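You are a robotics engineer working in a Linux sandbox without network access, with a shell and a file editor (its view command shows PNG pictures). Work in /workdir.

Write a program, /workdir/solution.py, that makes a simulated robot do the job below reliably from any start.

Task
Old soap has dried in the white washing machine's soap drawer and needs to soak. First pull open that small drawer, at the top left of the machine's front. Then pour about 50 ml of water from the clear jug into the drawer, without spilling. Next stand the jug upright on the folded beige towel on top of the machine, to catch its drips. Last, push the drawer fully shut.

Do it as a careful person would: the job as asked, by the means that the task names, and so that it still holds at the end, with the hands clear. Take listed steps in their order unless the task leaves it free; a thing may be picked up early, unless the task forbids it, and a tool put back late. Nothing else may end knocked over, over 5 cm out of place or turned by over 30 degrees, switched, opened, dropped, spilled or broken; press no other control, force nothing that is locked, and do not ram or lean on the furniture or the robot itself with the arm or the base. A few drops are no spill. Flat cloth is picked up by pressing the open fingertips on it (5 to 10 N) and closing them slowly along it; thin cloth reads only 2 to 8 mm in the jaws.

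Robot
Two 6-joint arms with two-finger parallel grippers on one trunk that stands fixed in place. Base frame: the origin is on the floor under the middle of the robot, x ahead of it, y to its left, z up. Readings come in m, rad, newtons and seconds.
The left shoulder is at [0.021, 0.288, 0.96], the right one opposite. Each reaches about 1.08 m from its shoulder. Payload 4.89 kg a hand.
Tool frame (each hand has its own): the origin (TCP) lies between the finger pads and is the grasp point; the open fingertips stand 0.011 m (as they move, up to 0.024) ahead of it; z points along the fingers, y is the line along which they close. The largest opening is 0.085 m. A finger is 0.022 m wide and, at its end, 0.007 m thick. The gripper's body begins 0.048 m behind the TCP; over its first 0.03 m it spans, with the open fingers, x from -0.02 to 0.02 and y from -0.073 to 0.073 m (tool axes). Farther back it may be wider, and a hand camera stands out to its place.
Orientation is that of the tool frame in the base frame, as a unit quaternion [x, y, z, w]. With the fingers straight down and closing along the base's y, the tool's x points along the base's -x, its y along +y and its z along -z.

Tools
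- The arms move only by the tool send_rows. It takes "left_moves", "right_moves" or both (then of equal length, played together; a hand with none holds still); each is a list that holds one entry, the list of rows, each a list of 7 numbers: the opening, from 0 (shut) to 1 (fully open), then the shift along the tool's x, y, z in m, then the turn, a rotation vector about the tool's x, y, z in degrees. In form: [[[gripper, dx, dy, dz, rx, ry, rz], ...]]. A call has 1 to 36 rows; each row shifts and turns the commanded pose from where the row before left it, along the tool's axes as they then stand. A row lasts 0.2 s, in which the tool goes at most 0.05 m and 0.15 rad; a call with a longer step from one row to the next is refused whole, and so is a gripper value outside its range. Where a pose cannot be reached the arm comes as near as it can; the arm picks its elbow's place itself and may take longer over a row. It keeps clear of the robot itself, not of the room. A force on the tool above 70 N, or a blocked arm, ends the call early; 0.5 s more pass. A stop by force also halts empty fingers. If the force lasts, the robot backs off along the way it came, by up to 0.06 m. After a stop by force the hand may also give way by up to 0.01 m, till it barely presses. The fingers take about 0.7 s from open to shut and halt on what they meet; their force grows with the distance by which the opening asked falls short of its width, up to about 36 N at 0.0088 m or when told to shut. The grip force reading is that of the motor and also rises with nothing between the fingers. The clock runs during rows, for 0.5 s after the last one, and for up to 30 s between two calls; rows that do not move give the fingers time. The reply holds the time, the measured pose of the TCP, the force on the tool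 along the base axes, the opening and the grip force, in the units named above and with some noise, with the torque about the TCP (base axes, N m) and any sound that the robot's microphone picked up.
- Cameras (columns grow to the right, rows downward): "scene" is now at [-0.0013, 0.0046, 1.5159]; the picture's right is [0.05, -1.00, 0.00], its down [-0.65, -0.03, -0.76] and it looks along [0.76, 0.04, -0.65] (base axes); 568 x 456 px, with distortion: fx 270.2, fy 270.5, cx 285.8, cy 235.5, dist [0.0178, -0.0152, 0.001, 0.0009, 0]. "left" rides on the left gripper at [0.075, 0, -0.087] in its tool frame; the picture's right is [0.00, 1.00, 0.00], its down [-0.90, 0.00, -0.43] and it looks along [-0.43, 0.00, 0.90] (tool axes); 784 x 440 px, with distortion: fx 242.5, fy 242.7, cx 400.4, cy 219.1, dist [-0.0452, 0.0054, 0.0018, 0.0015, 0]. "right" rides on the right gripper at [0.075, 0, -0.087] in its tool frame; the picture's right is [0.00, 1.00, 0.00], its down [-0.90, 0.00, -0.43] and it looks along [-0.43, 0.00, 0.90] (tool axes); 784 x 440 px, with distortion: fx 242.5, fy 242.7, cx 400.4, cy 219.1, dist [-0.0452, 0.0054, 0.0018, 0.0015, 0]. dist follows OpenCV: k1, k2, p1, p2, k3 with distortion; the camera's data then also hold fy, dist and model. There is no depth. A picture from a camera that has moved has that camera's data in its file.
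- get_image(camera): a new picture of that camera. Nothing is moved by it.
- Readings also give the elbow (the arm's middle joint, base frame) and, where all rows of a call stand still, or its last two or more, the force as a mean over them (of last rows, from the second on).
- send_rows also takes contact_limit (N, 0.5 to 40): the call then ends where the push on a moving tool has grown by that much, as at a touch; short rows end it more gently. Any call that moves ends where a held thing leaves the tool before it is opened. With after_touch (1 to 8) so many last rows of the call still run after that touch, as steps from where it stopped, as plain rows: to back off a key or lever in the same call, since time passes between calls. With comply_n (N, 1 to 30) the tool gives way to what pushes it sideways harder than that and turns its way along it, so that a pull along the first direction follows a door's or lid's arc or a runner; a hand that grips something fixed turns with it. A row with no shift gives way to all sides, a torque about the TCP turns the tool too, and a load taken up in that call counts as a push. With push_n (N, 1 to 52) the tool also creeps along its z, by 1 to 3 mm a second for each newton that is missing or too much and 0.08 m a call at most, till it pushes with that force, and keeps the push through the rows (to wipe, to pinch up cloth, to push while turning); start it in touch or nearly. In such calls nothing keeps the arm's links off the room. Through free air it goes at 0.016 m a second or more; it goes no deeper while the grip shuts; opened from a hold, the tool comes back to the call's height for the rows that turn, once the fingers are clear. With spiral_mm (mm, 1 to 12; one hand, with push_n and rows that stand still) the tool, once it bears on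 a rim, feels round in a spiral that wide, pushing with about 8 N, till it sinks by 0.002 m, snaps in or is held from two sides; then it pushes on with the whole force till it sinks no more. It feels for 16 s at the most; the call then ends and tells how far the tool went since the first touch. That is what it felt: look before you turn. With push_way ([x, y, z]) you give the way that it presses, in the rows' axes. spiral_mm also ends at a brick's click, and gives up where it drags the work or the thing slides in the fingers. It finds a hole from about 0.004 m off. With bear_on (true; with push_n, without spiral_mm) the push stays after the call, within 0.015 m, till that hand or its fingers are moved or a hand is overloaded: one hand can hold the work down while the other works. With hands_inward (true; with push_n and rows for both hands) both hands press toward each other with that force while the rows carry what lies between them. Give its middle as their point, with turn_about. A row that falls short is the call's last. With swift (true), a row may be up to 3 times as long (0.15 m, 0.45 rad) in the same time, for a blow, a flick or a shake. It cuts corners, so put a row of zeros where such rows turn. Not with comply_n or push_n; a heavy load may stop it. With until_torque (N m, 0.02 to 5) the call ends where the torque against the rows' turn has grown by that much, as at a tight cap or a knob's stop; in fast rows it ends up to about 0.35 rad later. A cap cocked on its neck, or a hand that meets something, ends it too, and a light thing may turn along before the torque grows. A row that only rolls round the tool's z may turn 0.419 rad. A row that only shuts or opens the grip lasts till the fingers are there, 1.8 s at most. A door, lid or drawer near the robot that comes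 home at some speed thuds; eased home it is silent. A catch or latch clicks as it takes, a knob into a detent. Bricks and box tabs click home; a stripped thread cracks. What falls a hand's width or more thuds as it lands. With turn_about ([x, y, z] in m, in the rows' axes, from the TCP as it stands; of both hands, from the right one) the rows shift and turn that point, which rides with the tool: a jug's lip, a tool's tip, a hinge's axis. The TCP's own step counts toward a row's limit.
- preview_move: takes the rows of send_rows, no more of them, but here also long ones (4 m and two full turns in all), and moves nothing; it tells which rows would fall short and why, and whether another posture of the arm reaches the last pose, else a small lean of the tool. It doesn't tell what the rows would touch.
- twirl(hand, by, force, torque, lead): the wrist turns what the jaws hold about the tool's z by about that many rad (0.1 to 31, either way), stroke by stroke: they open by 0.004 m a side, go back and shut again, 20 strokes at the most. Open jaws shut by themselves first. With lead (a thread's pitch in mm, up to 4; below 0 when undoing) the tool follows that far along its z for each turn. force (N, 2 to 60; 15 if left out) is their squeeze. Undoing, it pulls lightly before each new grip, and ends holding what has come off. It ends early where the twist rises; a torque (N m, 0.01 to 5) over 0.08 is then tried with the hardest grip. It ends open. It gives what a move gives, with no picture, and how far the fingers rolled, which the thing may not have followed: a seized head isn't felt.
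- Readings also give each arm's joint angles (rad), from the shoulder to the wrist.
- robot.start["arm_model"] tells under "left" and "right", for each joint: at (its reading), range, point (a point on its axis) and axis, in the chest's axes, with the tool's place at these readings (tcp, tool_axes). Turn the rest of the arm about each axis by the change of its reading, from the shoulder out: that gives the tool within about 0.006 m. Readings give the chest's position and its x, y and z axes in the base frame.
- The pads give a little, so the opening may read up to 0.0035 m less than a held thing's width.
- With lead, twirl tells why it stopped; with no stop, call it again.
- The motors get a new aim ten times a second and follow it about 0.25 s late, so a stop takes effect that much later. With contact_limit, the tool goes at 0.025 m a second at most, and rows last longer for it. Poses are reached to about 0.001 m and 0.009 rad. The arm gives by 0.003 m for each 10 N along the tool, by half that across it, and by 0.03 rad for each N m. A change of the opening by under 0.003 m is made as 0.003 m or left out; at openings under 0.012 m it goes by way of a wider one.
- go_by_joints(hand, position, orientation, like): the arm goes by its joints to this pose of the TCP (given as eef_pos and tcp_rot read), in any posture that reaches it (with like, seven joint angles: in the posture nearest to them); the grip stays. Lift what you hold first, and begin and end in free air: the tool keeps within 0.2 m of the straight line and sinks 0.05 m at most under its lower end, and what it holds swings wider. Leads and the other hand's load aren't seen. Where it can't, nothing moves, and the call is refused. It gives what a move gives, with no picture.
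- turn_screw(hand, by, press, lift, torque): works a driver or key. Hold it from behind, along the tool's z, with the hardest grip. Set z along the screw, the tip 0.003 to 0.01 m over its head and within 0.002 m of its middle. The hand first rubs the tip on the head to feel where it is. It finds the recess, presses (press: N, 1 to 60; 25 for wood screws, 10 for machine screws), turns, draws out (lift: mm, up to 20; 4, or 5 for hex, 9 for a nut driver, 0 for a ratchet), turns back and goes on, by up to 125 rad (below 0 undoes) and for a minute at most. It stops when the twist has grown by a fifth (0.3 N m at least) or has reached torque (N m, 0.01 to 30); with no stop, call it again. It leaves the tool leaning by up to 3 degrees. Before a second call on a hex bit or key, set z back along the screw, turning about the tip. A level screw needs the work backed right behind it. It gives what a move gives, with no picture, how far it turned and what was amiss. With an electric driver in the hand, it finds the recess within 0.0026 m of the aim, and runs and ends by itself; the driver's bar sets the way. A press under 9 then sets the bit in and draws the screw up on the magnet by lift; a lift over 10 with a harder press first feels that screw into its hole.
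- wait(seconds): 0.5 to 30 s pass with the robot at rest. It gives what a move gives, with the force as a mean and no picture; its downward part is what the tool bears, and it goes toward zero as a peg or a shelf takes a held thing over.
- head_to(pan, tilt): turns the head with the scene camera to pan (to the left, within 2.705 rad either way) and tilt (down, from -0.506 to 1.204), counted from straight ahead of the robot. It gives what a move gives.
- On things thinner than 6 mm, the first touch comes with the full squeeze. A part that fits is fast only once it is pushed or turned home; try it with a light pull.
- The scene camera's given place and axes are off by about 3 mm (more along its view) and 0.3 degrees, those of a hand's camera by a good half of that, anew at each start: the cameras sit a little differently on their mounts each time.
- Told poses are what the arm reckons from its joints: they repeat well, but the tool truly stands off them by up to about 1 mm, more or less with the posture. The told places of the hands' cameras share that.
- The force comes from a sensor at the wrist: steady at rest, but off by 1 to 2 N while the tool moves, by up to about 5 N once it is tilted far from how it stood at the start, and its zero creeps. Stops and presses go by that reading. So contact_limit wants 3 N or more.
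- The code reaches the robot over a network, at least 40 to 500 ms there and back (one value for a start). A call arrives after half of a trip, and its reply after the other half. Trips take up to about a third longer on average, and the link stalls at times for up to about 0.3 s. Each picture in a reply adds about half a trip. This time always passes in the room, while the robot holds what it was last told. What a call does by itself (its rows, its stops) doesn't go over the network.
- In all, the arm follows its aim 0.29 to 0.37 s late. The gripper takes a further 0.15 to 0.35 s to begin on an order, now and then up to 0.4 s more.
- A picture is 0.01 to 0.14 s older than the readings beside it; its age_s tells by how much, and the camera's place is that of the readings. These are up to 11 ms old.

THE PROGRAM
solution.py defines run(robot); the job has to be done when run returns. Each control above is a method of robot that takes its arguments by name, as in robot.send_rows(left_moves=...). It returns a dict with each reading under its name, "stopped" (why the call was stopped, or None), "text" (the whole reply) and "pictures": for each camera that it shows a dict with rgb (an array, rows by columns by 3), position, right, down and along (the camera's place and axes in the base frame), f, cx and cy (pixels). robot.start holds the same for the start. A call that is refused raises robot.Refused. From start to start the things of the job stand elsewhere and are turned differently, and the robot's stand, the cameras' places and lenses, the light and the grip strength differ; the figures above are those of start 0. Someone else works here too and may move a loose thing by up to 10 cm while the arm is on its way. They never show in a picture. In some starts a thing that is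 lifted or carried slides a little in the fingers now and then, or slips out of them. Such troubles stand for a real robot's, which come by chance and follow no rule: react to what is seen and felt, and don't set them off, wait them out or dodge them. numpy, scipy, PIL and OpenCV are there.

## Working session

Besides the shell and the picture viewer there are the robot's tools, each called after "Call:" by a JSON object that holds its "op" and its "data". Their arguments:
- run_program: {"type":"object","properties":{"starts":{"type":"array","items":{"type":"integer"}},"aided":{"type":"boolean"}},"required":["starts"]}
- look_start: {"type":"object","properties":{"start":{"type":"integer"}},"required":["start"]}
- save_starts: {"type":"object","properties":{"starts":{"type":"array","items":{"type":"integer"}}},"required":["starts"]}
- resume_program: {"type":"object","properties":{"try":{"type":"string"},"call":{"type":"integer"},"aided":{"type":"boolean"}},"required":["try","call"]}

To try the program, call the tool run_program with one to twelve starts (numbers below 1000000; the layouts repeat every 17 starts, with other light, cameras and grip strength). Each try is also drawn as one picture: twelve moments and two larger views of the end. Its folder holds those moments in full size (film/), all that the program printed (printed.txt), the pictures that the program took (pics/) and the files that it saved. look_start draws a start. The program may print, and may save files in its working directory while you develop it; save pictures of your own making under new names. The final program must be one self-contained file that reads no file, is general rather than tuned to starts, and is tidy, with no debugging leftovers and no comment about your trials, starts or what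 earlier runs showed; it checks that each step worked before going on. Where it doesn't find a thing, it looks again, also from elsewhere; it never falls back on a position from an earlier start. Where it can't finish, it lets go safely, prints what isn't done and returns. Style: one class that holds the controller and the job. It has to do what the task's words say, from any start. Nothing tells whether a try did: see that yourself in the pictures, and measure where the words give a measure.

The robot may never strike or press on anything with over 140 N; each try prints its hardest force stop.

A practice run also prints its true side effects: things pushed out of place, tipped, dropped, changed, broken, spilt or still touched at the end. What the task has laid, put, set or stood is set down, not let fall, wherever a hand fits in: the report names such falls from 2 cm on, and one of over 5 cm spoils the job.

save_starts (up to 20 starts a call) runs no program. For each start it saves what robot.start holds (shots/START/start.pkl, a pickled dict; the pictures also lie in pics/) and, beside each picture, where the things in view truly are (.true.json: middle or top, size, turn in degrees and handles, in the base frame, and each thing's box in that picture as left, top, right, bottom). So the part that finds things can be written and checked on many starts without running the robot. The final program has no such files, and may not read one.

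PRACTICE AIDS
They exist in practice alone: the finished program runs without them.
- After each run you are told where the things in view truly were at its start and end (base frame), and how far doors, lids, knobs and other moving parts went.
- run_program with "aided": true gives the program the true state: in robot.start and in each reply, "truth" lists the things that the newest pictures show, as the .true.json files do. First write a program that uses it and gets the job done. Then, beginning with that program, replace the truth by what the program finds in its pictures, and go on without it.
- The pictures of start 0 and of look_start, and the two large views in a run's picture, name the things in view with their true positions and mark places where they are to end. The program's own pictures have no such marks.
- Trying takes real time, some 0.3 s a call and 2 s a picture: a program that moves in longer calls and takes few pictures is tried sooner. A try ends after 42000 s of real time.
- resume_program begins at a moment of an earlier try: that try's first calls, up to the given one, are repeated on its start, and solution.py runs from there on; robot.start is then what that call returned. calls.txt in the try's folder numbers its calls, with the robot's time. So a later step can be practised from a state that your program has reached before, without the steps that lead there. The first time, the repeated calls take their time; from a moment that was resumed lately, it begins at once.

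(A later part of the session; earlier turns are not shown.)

```bash
cd /workdir; grep -n "    def " solution.py | tail -45; ls runs/033_start91/pics | grep png | tr '\n' ' '; awk '/def stand_on_towel|def place_on_towel|def stand_jug/{f=1} f{print; n++} n>75{exit}' solution.py
```

```text
765:    def get_ready(self):
773:    def views_of_top(self):
780:    def survey(self):
791:    def find_jug(self):
810:    def jug_still_there(self, hand):
819:    def depth(self):
823:    def view_drawer(self):
828:    def inspect_drawer(self):
833:    def pull_by_grip(self):
858:    def pull_by_wall(self):
860:        def at(opening, height):
872:    def open_drawer(self):
883:    def shut_drawer(self):
885:        def at(depth):
888:        def press(force):
909:    def held_jug(self):
912:    def weight(self, hand):
916:    def hangs(self):
919:    def check_hold(self, upright=True):
927:    def sag(self):
931:    def firmly_held(self):
935:    def take(self, hand, hold):
956:    def withdraw(self, hand):
959:    def release(self):
965:    def set_down(self):
981:    def could_stand(self):
987:    def after_slip(self):
1002:    def carry(self, plan):
1020:    def carry_to(self, spots):
1023:    def put_aside(self):
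1034:    def fetch(self):
1042:    def pick_up(self, to_pour):
1054:    def bring_over_drawer(self):
1056:        def plan():
1073:    def gauge(self):
1088:    def tip(self, swing, brimming, peak):
1095:        def eased(start, end, count):
1098:        def path(tilts, gaps=WIDE_GAP):
1121:    def pour(self):
1142:    def hover_over_towel(self):
1155:    def stands_on_towel(self):
1161:    def stand_on_towel(self):
1175:    def let_go(self):
1183:    def attempt(self, name, step):
1193:    def run(self):
000_left.png 000_right.png 000_scene.png 005_scene.png 006_scene.png 010_right.png 012_right.png 026_right.png 036_right.png 038_right.png 041_right.png 043_right.png 047_right.png 054_right.png 063_right.png 065_right.png 067_right.png 070_right.png 075_right.png 083_right.png 085_right.png 088_right.png 097_right.png 098_scene.png 101_right.png 102_scene.png 105_right.png 106_scene.png 109_right.png 110_scene.png 117_right.png 128_right.png 130_right.png 133_scene.png 136_right.png 138_right.png 141_right.png 144_right.png 151_right.png 158_right.png 159_scene.png 171_right.png 173_right.png 175_scene.png 186_right.png     def stand_on_towel(self):
        for _ in range(4):
            if not self.holder:
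                self.pick_up(False)
            if self.hover_over_towel():
                self.set_down()
            else:
                self.put_aside()
            if self.stands_on_towel():
                return
        raise RuntimeError("the jug does not come to stand on the towel")

    # ---- The job ----

    def let_go(self):
        try:
            self.put_aside()
            if self.machine is not None:
                self.rest()
        except (RuntimeError, self.robot.Refused) as trouble:
            print(f"The hands could not be brought clear: {trouble}.")

    def attempt(self, name, step):
        """Tells whether the step worked; if not, lets go so that it can be begun anew."""
        try:
            step()
        except (RuntimeError, self.robot.Refused) as trouble:
            print(f"Trouble in {name}: {trouble}.")
            self.let_go()
            return False
        return True

    def run(self):
        steps = [("finding the things", self.get_ready), ("opening the drawer", self.open_drawer),
                 ("pouring the water", self.pour), ("standing the jug on the towel", self.stand_on_towel),
                 ("shutting the drawer", self.shut_drawer)]
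        for index, (name, step) in enumerate(steps):
            if not any(self.attempt(name, step) for _ in range(2)):
                print(f"Not done: {', '.join(name for name, _ in steps[index:])}.")
                return
        self.let_go()


def run(robot):
    SoapDrawerJob(robot).run()
```

```bash
cd /workdir; sed -n 1142,1160p solution.py; grep -n "def .*towel" solution.py; sed -n "$(grep -n 'def .*towel' solution.py | head -1 | cut -d: -f1),+75p" solution.py; python3 - <<'E'
import cv2,numpy as np
d='/workdir/runs/033_start91/pics/'
r=[cv2.imread(d+f'{n}_right.png') for n in ('097','109','158')]
s=[cv2.resize(cv2.imread(d+f'{n}_scene.png'),(548,440)) for n in ('098','110','159')]
cv2.imwrite('/tmp/g.png',np.vstack([np.hstack(p) for p in zip(r,s)]))
E
```

```text
    def hover_over_towel(self):
        """Carries the jug over the middle of the towel, following it if it was moved. Tells whether it got there."""
        for _ in range(4):
            picture = self.carry_to(self.towel_spots)
            if picture is None:
                return False
            aimed = self.towel
            if not self.see_towel([picture, self.look("scene")]):
                return False
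            if norm((self.towel - aimed)[:2, 3]) < 0.012:
                return True
        return False

    def stands_on_towel(self):
        self.find_jug()
        self.rest()
        seen = self.see_towel([self.look("scene")])
        return seen and np.all(np.abs((inv(self.towel) @ self.jug)[:2, 3]) < [0.05, 0.038])

376:    def towel_spots(self):
646:    def see_towel(self, pictures):
1142:    def hover_over_towel(self):
1155:    def stands_on_towel(self):
1161:    def stand_on_towel(self):
    def towel_spots(self):
        return self.towel[:3, 3] + [[0, 0, TOWEL_TOP - TOP], [-0.012, -0.008, TOWEL_TOP - TOP]]

    def near_spots(self):
        """Free places at the front of the machine's top."""
        spots = apply(self.machine, grid([0.1, 0.14], [-0.06, -0.02, -0.1, 0.02, -0.15, -0.2], [TOP]))
        room = self.distance(spots + 0.03 * Z, ("machine", "drawer", "dial", "jug"))
        return spots[room > min(0.08, room.max() - 0.01)]

    def pinches(self, hand, widest):
        """Pinches on the standing jug that this hand reaches, the handiest first."""
        angles = [way * angle for way in (1, -1) for angle in range(40, widest + 1, 10)]
        choices = grid(angles, [1, -1], [8, 14, 24] if widest < 180 else [4, 14, 24, 34])
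        holds = self.pinch(*choices.T)
        tools = self.jug @ holds
        stages = np.array([tools @ shift(0, 0, -0.07), tools, shift(0, 0, 0.03) @ tools])
        room = self.leeway(hand, stages, skip=("jug",), grip=0.45).min(0)
        facing = heading(self.jug) + np.radians(choices[:, 0]) - heading(self.machine)
        merit = (np.minimum(room, 0.035) - 4e-5 * (choices[:, 2] - 14) ** 2 - 1e-4 * np.abs(np.abs(choices[:, 0]) - 65)
                 - 0.004 * np.abs(wrapped(facing - np.pi / 2)) + 0.004 * choices[:, 1])
        return [holds[i] for i in np.argsort(-merit) if room[i] > 0.008]

    def plan_pinch(self, to_pour):
        """A pinch with which the right hand can do the rest of the job, or None."""
        lifted = shift(0, 0, LIFT) @ self.jug
        for hold in self.pinches("right", 120 if to_pour else 180):
            start = lifted
            if to_pour:
                swing, room = self.best_swing(hold)
                start = self.pouring(hold, swing, 0)
                if room < 0.012 or self.carry_route("right", hold, lifted, start) is None:
                    continue
            if self.landing_route("right", hold, start, self.towel_spots()) is not None:
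                return hold
        return None

    def plan_fetch(self):
        """A hand and a pinch that bring the jug to the front of the machine."""
        for hand in SIDE:
            for hold in self.pinches(hand, 180)[:12]:
                if self.landing_route(hand, hold, shift(0, 0, LIFT) @ self.jug, self.near_spots()) is not None:
                    return hand, hold
        raise RuntimeError("neither hand reaches the jug")

    @staticmethod
    def volume(level, tilt=0.0):
        """Millilitres in the jug tilted by these degrees when the water reaches this high on its low side."""
        heights = np.linspace(FLOOR, level, 401)
        heights = (heights[1:] + heights[:-1]) / 2
        radii = radius_at(heights) - WALL
        depths = (level - heights) / np.tan(np.radians(tilt) + 1e-9) - FLARE * (level - heights)
        wetted = np.arccos(np.clip(1 - depths / radii, -1, 1))
        return 1e6 * (level - FLOOR) * np.mean(radii ** 2 * (wetted - np.sin(2 * wetted) / 2))

    def brimming_tilt(self, millilitres):
        tilts = np.arange(85, 19, -1)
        return np.interp(millilitres, [self.volume(JUG_HEIGHT, tilt) for tilt in tilts], tilts)

    def tilt_for(self, before, after):
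        """The tilt at which one brief tip takes the jug from before to after millilitres.

        The flow grows with the square of the tilt past brimming, so a tip adds OUTFLOW to the inverse of that excess.
        """
        drop = max(self.brimming_tilt(after) - self.brimming_tilt(before), 0)
        return self.brimming_tilt(after) + (np.sqrt(drop * (drop + 4 / OUTFLOW)) - drop) / 2

    # ---- Reading pictures ----

    def look(self, camera):
        return dict(self.robot.get_image(camera=camera)["pictures"][camera], camera=camera)

    @staticmethod
    def viewpoint(target, distance, slope, bearing):
        """Tool pose whose camera looks down at the target by slope degrees, clear of the fingers."""
        return (shift(target) @ pointing(slope, bearing) @ shift(0, 0, -distance)
                @ turn(1, np.radians(7)) @ shift(-HAND_CAMERA))
```

View /tmp/g.png

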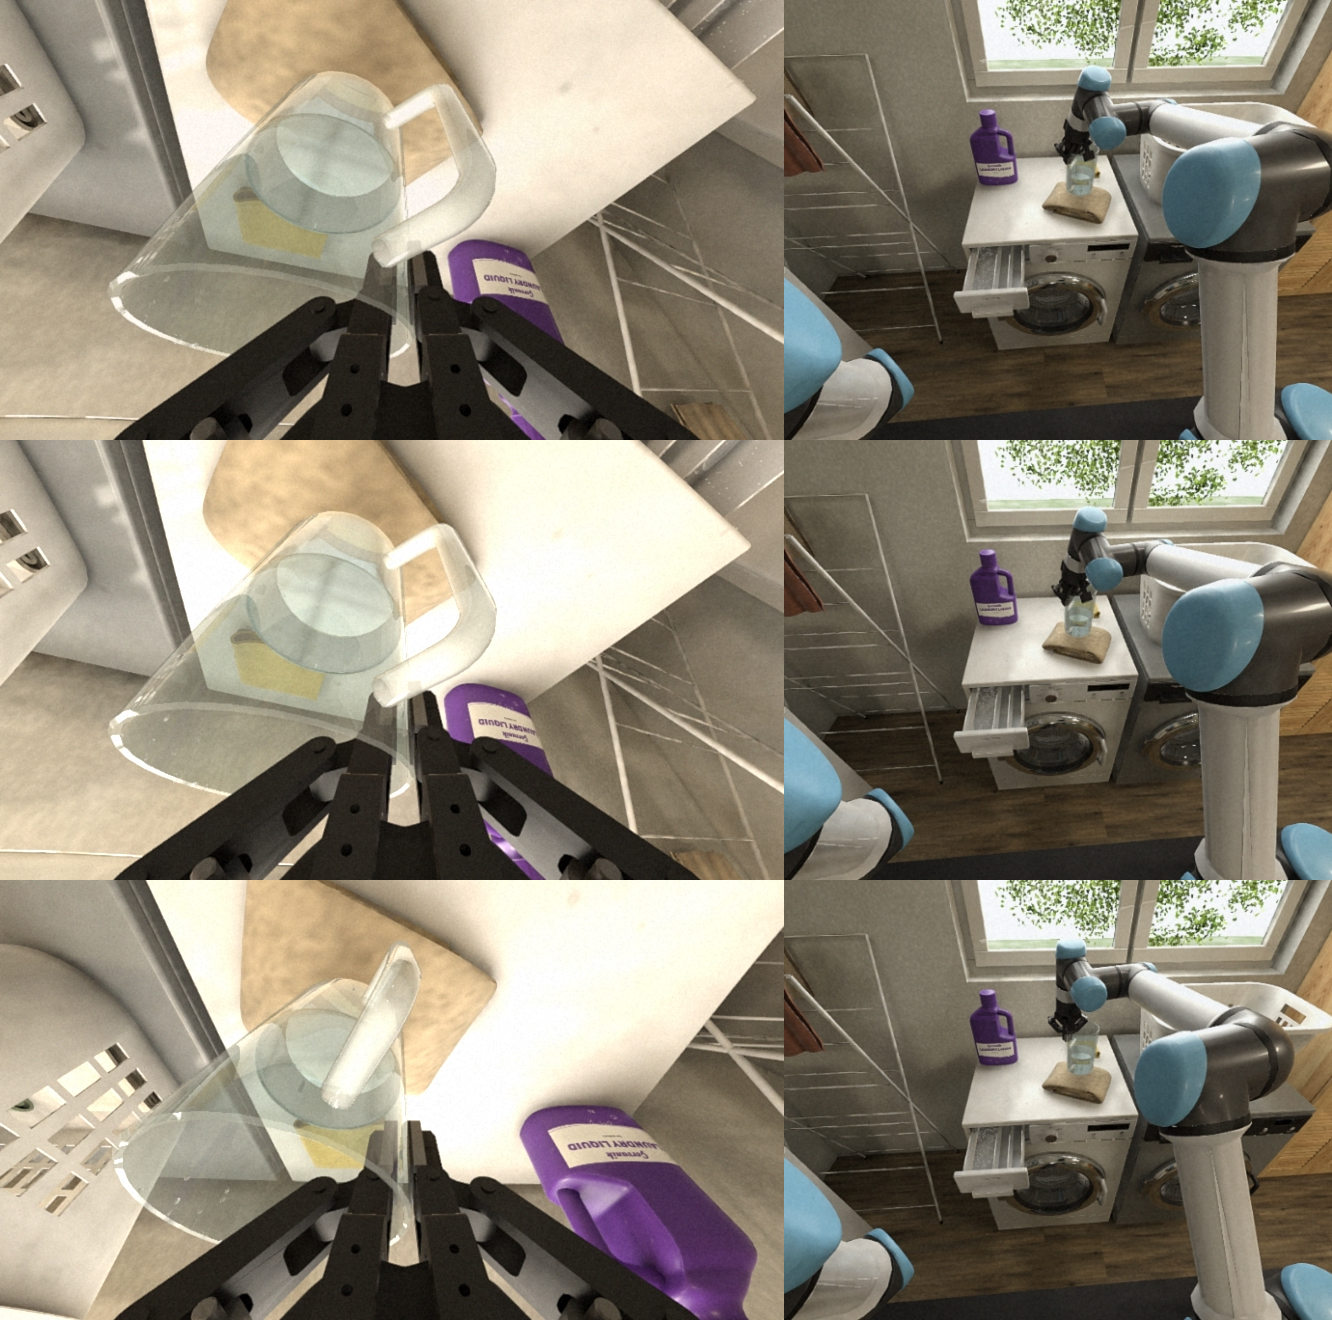

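Call:
{"op": "run_program", "data": {"starts": [93,94]}}

```text
start 93: the program ran to its end; ended at 217 s after 110 calls; force stops 0; side effects: none; picture: runs/034_start93/film.png
truly, at the start (base frame, m): washing machine soap drawer middle [0.771, 0.107, 0.77], slid to 0.0 (shut 0.0, open 0.2); water jug middle [0.804, 0.102, 0.93], turned -41.0 degrees; folded hand towel middle [0.793, -0.217, 0.878], turned 53.0 degrees; washing machine power button middle [0.656, -0.219, 0.76], slid to -0.0 (shut 0.0, open 0.002); washing machine program dial middle [0.663, -0.064, 0.776], turned to -0.0 degrees (shut 0.0, open 315.0); washing machine start button middle [0.646, -0.323, 0.76], slid to -0.0 (shut 0.0, open 0.002)
truly, at the end (base frame, m): washing machine soap drawer middle [0.771, 0.107, 0.77], slid to 0.0 (shut 0.0, open 0.2); water jug middle [0.795, -0.198, 0.974], turned -136.0 degrees; folded hand towel middle [0.793, -0.217, 0.872], turned 53.0 degrees; microwave door middle [0.382, 0.756, 0.992], turned to 0.0 degrees (shut 0.0, open 100.0); microwave power dial middle [0.608, 0.706, 1.045], turned to 180.0 degrees (shut 0.0, open 180.0); microwave timer dial middle [0.608, 0.706, 0.948], turned to -0.0 degrees (shut 0.0, open 300.0)
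truly, parts that move: washing machine soap drawer slides from 0 (shut) to 200 (open) mm: 0 at the start, 0 to 180.3 on the way, 0 at the end; washing machine power button slides from 0 (shut) to 2 (open) mm: -0 at the start, -0 to -0 on the way, -0 at the end; washing machine program dial turns from 0 (shut) to 315 (open) degrees: -0 at the start, -0 to -0 on the way, -0 at the end; washing machine start button slides from 0 (shut) to 2 (open) mm: -0 at the start, -0 to -0 on the way, -0 at the end; microwave door turns from 0 (shut) to 100 (open) degrees: 0 at the start, 0 to 0 on the way, 0 at the end; microwave power dial turns from 0 (shut) to 180 (open) degrees: 180 at the start, 180 to 180 on the way, 180 at the end; microwave timer dial turns from 0 (shut) to 300 (open) degrees: -0 at the start, -0 to -0 on the way, -0 at the end; washing machine door turns from 0 (shut) to 130 (open) degrees: 0 at the start, 0 to 0 on the way, 0 at the end
Poured about 47 ml.

start 94: the program ran to its end; ended at 262 s after 118 calls; force stops 0; side effects: none; picture: runs/034_start94/film.png
truly, at the start (base frame, m): washing machine soap drawer middle [0.746, 0.077, 0.77], slid to 0.0 (shut 0.0, open 0.2); water jug middle [0.847, 0.068, 0.93], turned 18.0 degrees; folded hand towel middle [0.829, -0.175, 0.878], turned 150.0 degrees
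truly, at the end (base frame, m): washing machine soap drawer middle [0.746, 0.077, 0.77], slid to -0.0 (shut 0.0, open 0.2); water jug middle [0.798, -0.174, 0.974], turned -1.0 degrees; folded hand towel middle [0.829, -0.175, 0.872], turned 150.0 degrees; microwave door middle [0.346, 0.719, 0.992], turned to 0.0 degrees (shut 0.0, open 100.0); microwave power dial middle [0.572, 0.674, 1.045], turned to 180.0 degrees (shut 0.0, open 180.0); microwave timer dial middle [0.572, 0.674, 0.948], turned to -0.0 degrees (shut 0.0, open 300.0)
truly, parts that move: washing machine soap drawer slides from 0 (shut) to 200 (open) mm: 0 at the start, 0 to 180.9 on the way, -0 at the end; microwave door turns from 0 (shut) to 100 (open) degrees: 0 at the start, 0 to 0 on the way, 0 at the end; microwave power dial turns from 0 (shut) to 180 (open) degrees: 180 at the start, 180 to 180 on the way, 180 at the end; microwave timer dial turns from 0 (shut) to 300 (open) degrees: -0 at the start, -0 to -0 on the way, -0 at the end; washing machine power button slides from 0 (shut) to 2 (open) mm: -0 at the start, -0 to -0 on the way, -0 at the end; washing machine start button slides from 0 (shut) to 2 (open) mm: -0 at the start, -0 to -0 on the way, -0 at the end; washing machine program dial turns from 0 (shut) to 315 (open) degrees: -0 at the start, -0 to -0 on the way, -0 at the end; washing machine door turns from 0 (shut) to 130 (open) degrees: 0 at the start, 0 to 0 on the way, 0 at the end
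Poured about 44 ml.
```

View /workdir/runs/034_start93/film.png

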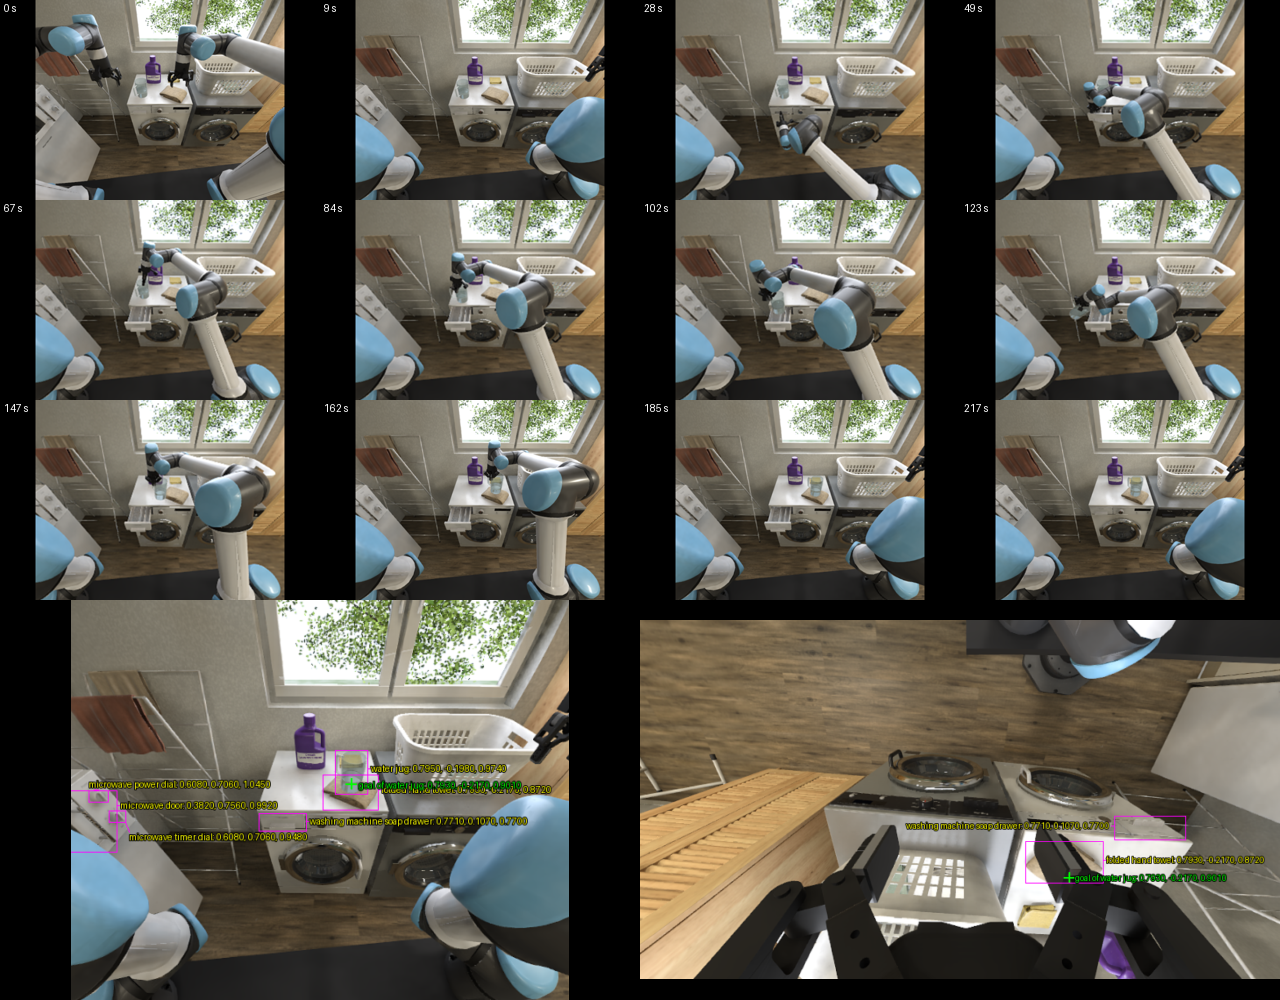

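View /workdir/runs/034_start94/film.png

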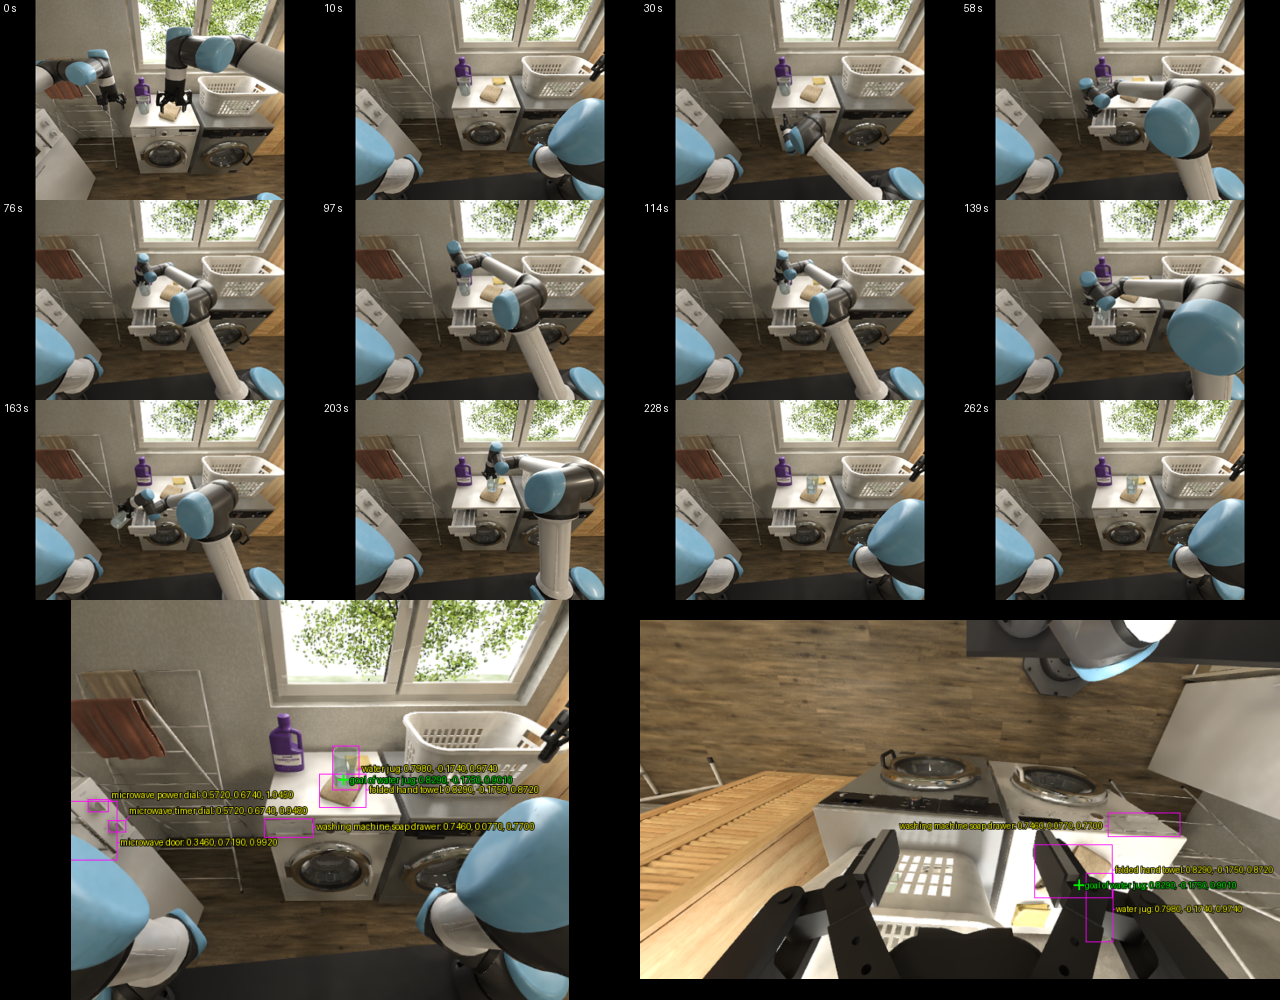

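```bash
cd /workdir/dev; OMP_NUM_THREADS=1 timeout 250 python3 rp6.py "{'034_93':((0.804,0.102),(0.793,-0.217),(0.795,-0.198)),'034_94':((0.847,0.068),(0.829,-0.175),(0.798,-0.174))}" 034_93 034_94 2>&1 | tail -50; cd ..; cmp solution.py dev/final_f.py && echo same; grep -nE "open\(|imwrite|pickle|truth|np\.(save|load)" solution.py
```

```text
== 034_93
 before ['462(0.79)', '467(0.83)']
  55 0.72 452 ml lean  13.9 sag -0.79 z 137.7 r 50.5 
  61 0.63 460 ml lean  13.8 sag -0.62 z 137.4 r 49.8 
  64 0.65 459 ml lean  13.7 sag -0.75 z 137.2 r 49.6 
  68 0.64 460 ml lean  13.8 sag -0.75 z 137.3 r 49.9 
  70 0.64 460 ml lean  13.8 sag -0.75 z 137.4 r 49.9 
  73 0.64 460 ml lean  13.8 sag -0.62 z 137.5 r 49.8 
  75 0.64 460 ml lean  13.8 sag -0.61 z 137.5 r 49.8 
  81 0.64 pause  lean  13.9 sag -0.49 z 137.4 r 50.0 
  89 0.66 413 ml lean  13.6 sag -0.66 z 137.4 r 50.0 
  91 0.67 413 ml lean  13.6 sag -0.66 z 137.4 r 50.1 
  93 0.66 413 ml lean  13.6 sag -0.64 z 137.4 r 49.9 
  103 0.71 411 ml lean  13.7 sag -0.95 z 137.2 r 50.1 
  107 0.68 412 ml lean  13.7 sag -0.85 z 137.1 r 49.8 
 after ['411(0.72)', '418(0.73)']
== 034_94
 before ['447(0.74)', '444(0.76)']
  60 0.73 401 ml lean  31.2 sag -0.28 z 244.7 r 58.1 
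  63 0.63 338 ml lean  31.8 sag  1.14 z 244.0 r 54.7 
  65 0.17 800 ml lean  41.0 sag -6.13 z 240.9 r 59.8 
  69 0.18 431 ml lean  42.8 sag  3.06 z 249.9 r 63.7 
  77 0.26 533 ml lean  37.5 sag 13.05 z 287.6 r 60.1 
  84 0.31 422 ml lean  36.7 sag 13.26 z 286.8 r 56.9 
  86 0.32 734 ml lean  36.5 sag  8.96 z 285.8 r 62.4 
  89 0.33 729 ml lean  36.4 sag  8.95 z 285.8 r 62.3 
  91 0.34 740 ml lean  36.6 sag  9.13 z 285.6 r 62.2 
  97 0.35 pause  lean  35.8 sag  9.12 z 293.7 r 59.1 
  104 0.34 792 ml lean  35.8 sag  9.13 z 288.0 r 59.8 
  107 0.34 798 ml lean  36.0 sag  9.25 z 287.5 r 59.4 
  109 0.34 793 ml lean  36.5 sag  9.36 z 286.7 r 61.0 
  118 0.36 257 ml lean  30.5 sag  5.93 z 288.5 r 56.3 
 after ['383(0.70)', '403(0.72)']
same
```

```bash
cd /workdir/runs; sed -n 26,70p 034_start94/calls.txt | tr '\n' '|'; echo; ls 034_start94/pics | grep png | tr '\n' ' '; echo; sed -n 36,66p 034_start93/calls.txt | tr '\n' '|'; python3 - <<'E'
import cv2,numpy as np,glob
fs=[f for f in sorted(glob.glob('/workdir/runs/034_start94/pics/*_right.png')) if 40<=int(f.split('/')[-1][:3])<=86][:12]
ims=[]
for f in fs:
    im=cv2.resize(cv2.imread(f),(470,264)); cv2.putText(im,f.split('/')[-1][:3],(5,22),0,0.7,(0,0,255),2); ims.append(im)
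while len(ims)%3: ims.append(np.zeros_like(ims[0]))
cv2.imwrite('/tmp/g.png',np.vstack([np.hstack(ims[i:i+3]) for i in range(0,len(ims),3)]))
E
```

```text
26 57.9 s send_rows|27 59.7 s send_rows|28 60.1 s get_image|29 63.0 s send_rows|30 63.5 s get_image|31 66.6 s send_rows|32 67.0 s get_image|33 70.1 s send_rows|34 70.6 s get_image|35 72.2 s send_rows|36 75.7 s send_rows|37 76.0 s get_image|38 77.7 s send_rows|39 79.1 s wait|40 81.8 s send_rows|41 83.6 s send_rows|42 85.0 s wait|43 86.5 s wait|44 89.2 s send_rows|45 91.1 s send_rows|46 93.5 s send_rows|47 93.9 s get_image|48 97.1 s send_rows|49 97.5 s get_image|50 100.5 s send_rows|51 101.0 s get_image|52 102.7 s send_rows|53 106.1 s send_rows|54 106.5 s get_image|55 108.3 s send_rows|56 109.6 s wait|57 112.3 s send_rows|58 114.2 s send_rows|59 115.6 s wait|60 116.1 s get_image|61 121.5 s send_rows|62 126.7 s send_rows|63 131.8 s send_rows|64 133.3 s wait|65 133.8 s get_image|66 136.2 s wait|67 136.6 s get_image|68 139.0 s wait|69 139.4 s get_image|70 141.9 s wait|
000_left.png 000_right.png 000_scene.png 005_scene.png 006_scene.png 010_right.png 012_right.png 026_right.png 036_right.png 039_right.png 041_right.png 044_right.png 048_right.png 060_right.png 063_right.png 065_right.png 069_right.png 077_right.png 084_right.png 086_right.png 089_right.png 091_right.png 097_right.png 104_right.png 107_right.png 109_right.png 118_right.png 119_scene.png 129_right.png 131_right.png 134_scene.png 146_right.png 
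36 70.6 s send_rows|37 70.7 s get_image|38 72.0 s send_rows|39 73.2 s wait|40 75.7 s send_rows|41 77.4 s send_rows|42 78.6 s wait|43 78.7 s get_image|44 83.7 s send_rows|45 88.4 s send_rows|46 89.6 s wait|47 89.8 s get_image|48 92.1 s send_rows|49 93.3 s wait|50 93.5 s get_image|51 95.9 s send_rows|52 97.0 s wait|53 97.2 s get_image|54 99.3 s wait|55 99.5 s get_image|56 101.5 s wait|57 101.7 s get_image|58 103.8 s wait|59 104.0 s get_image|60 108.1 s send_rows|61 111.7 s send_rows|62 115.5 s send_rows|63 115.7 s get_image|64 118.3 s send_rows|65 122.9 s send_rows|66 127.1 s send_rows|
```

View /tmp/g.png

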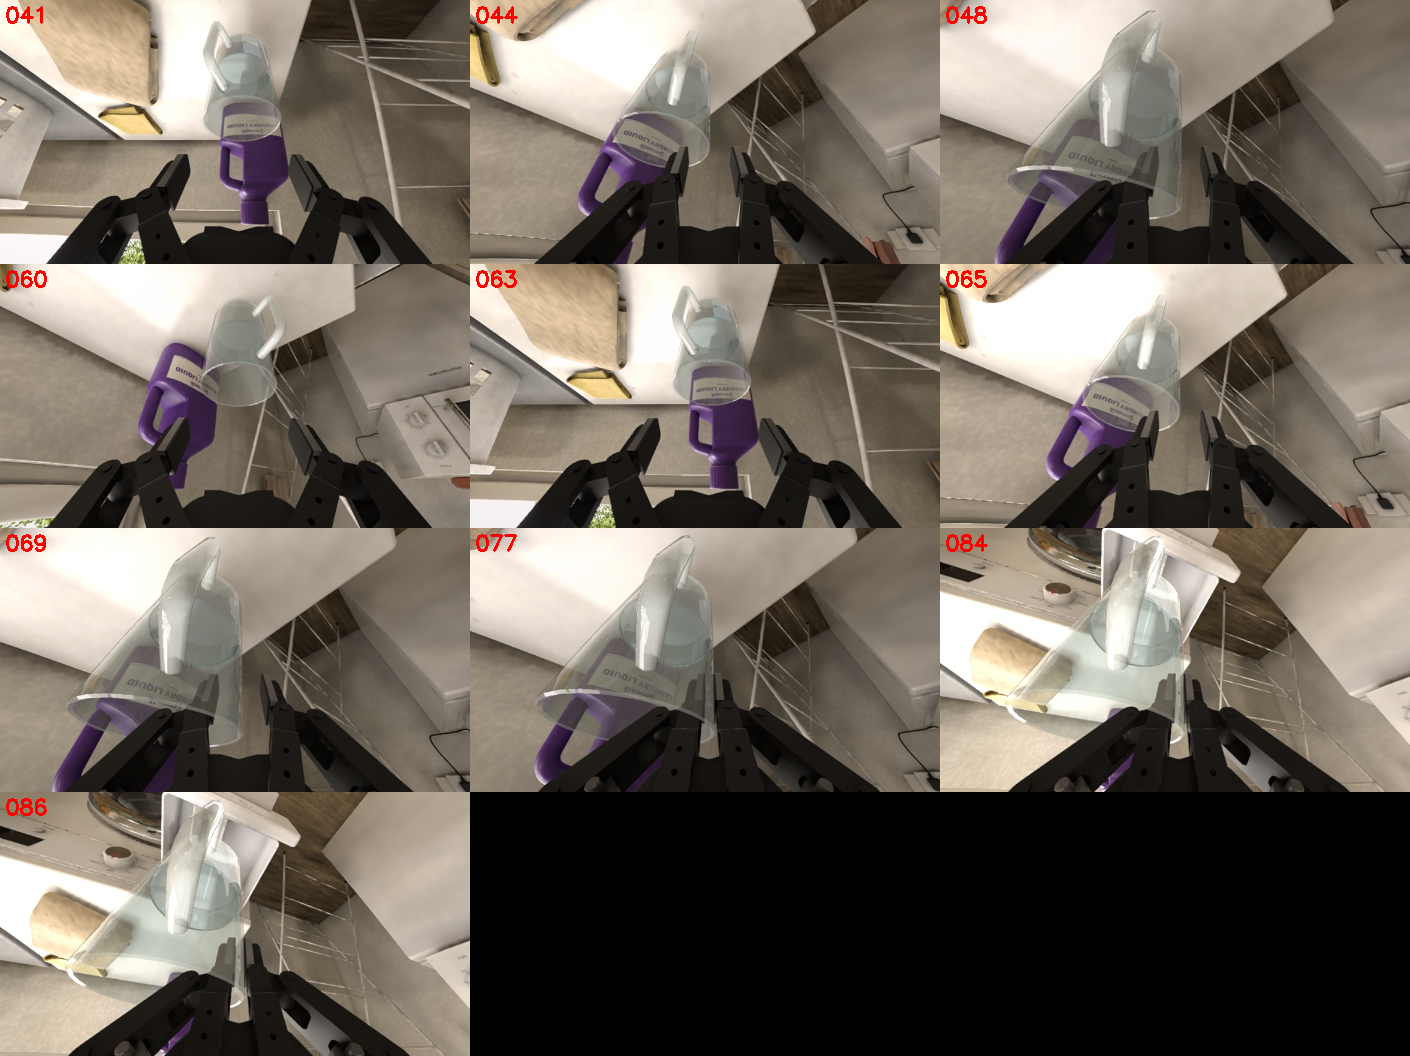

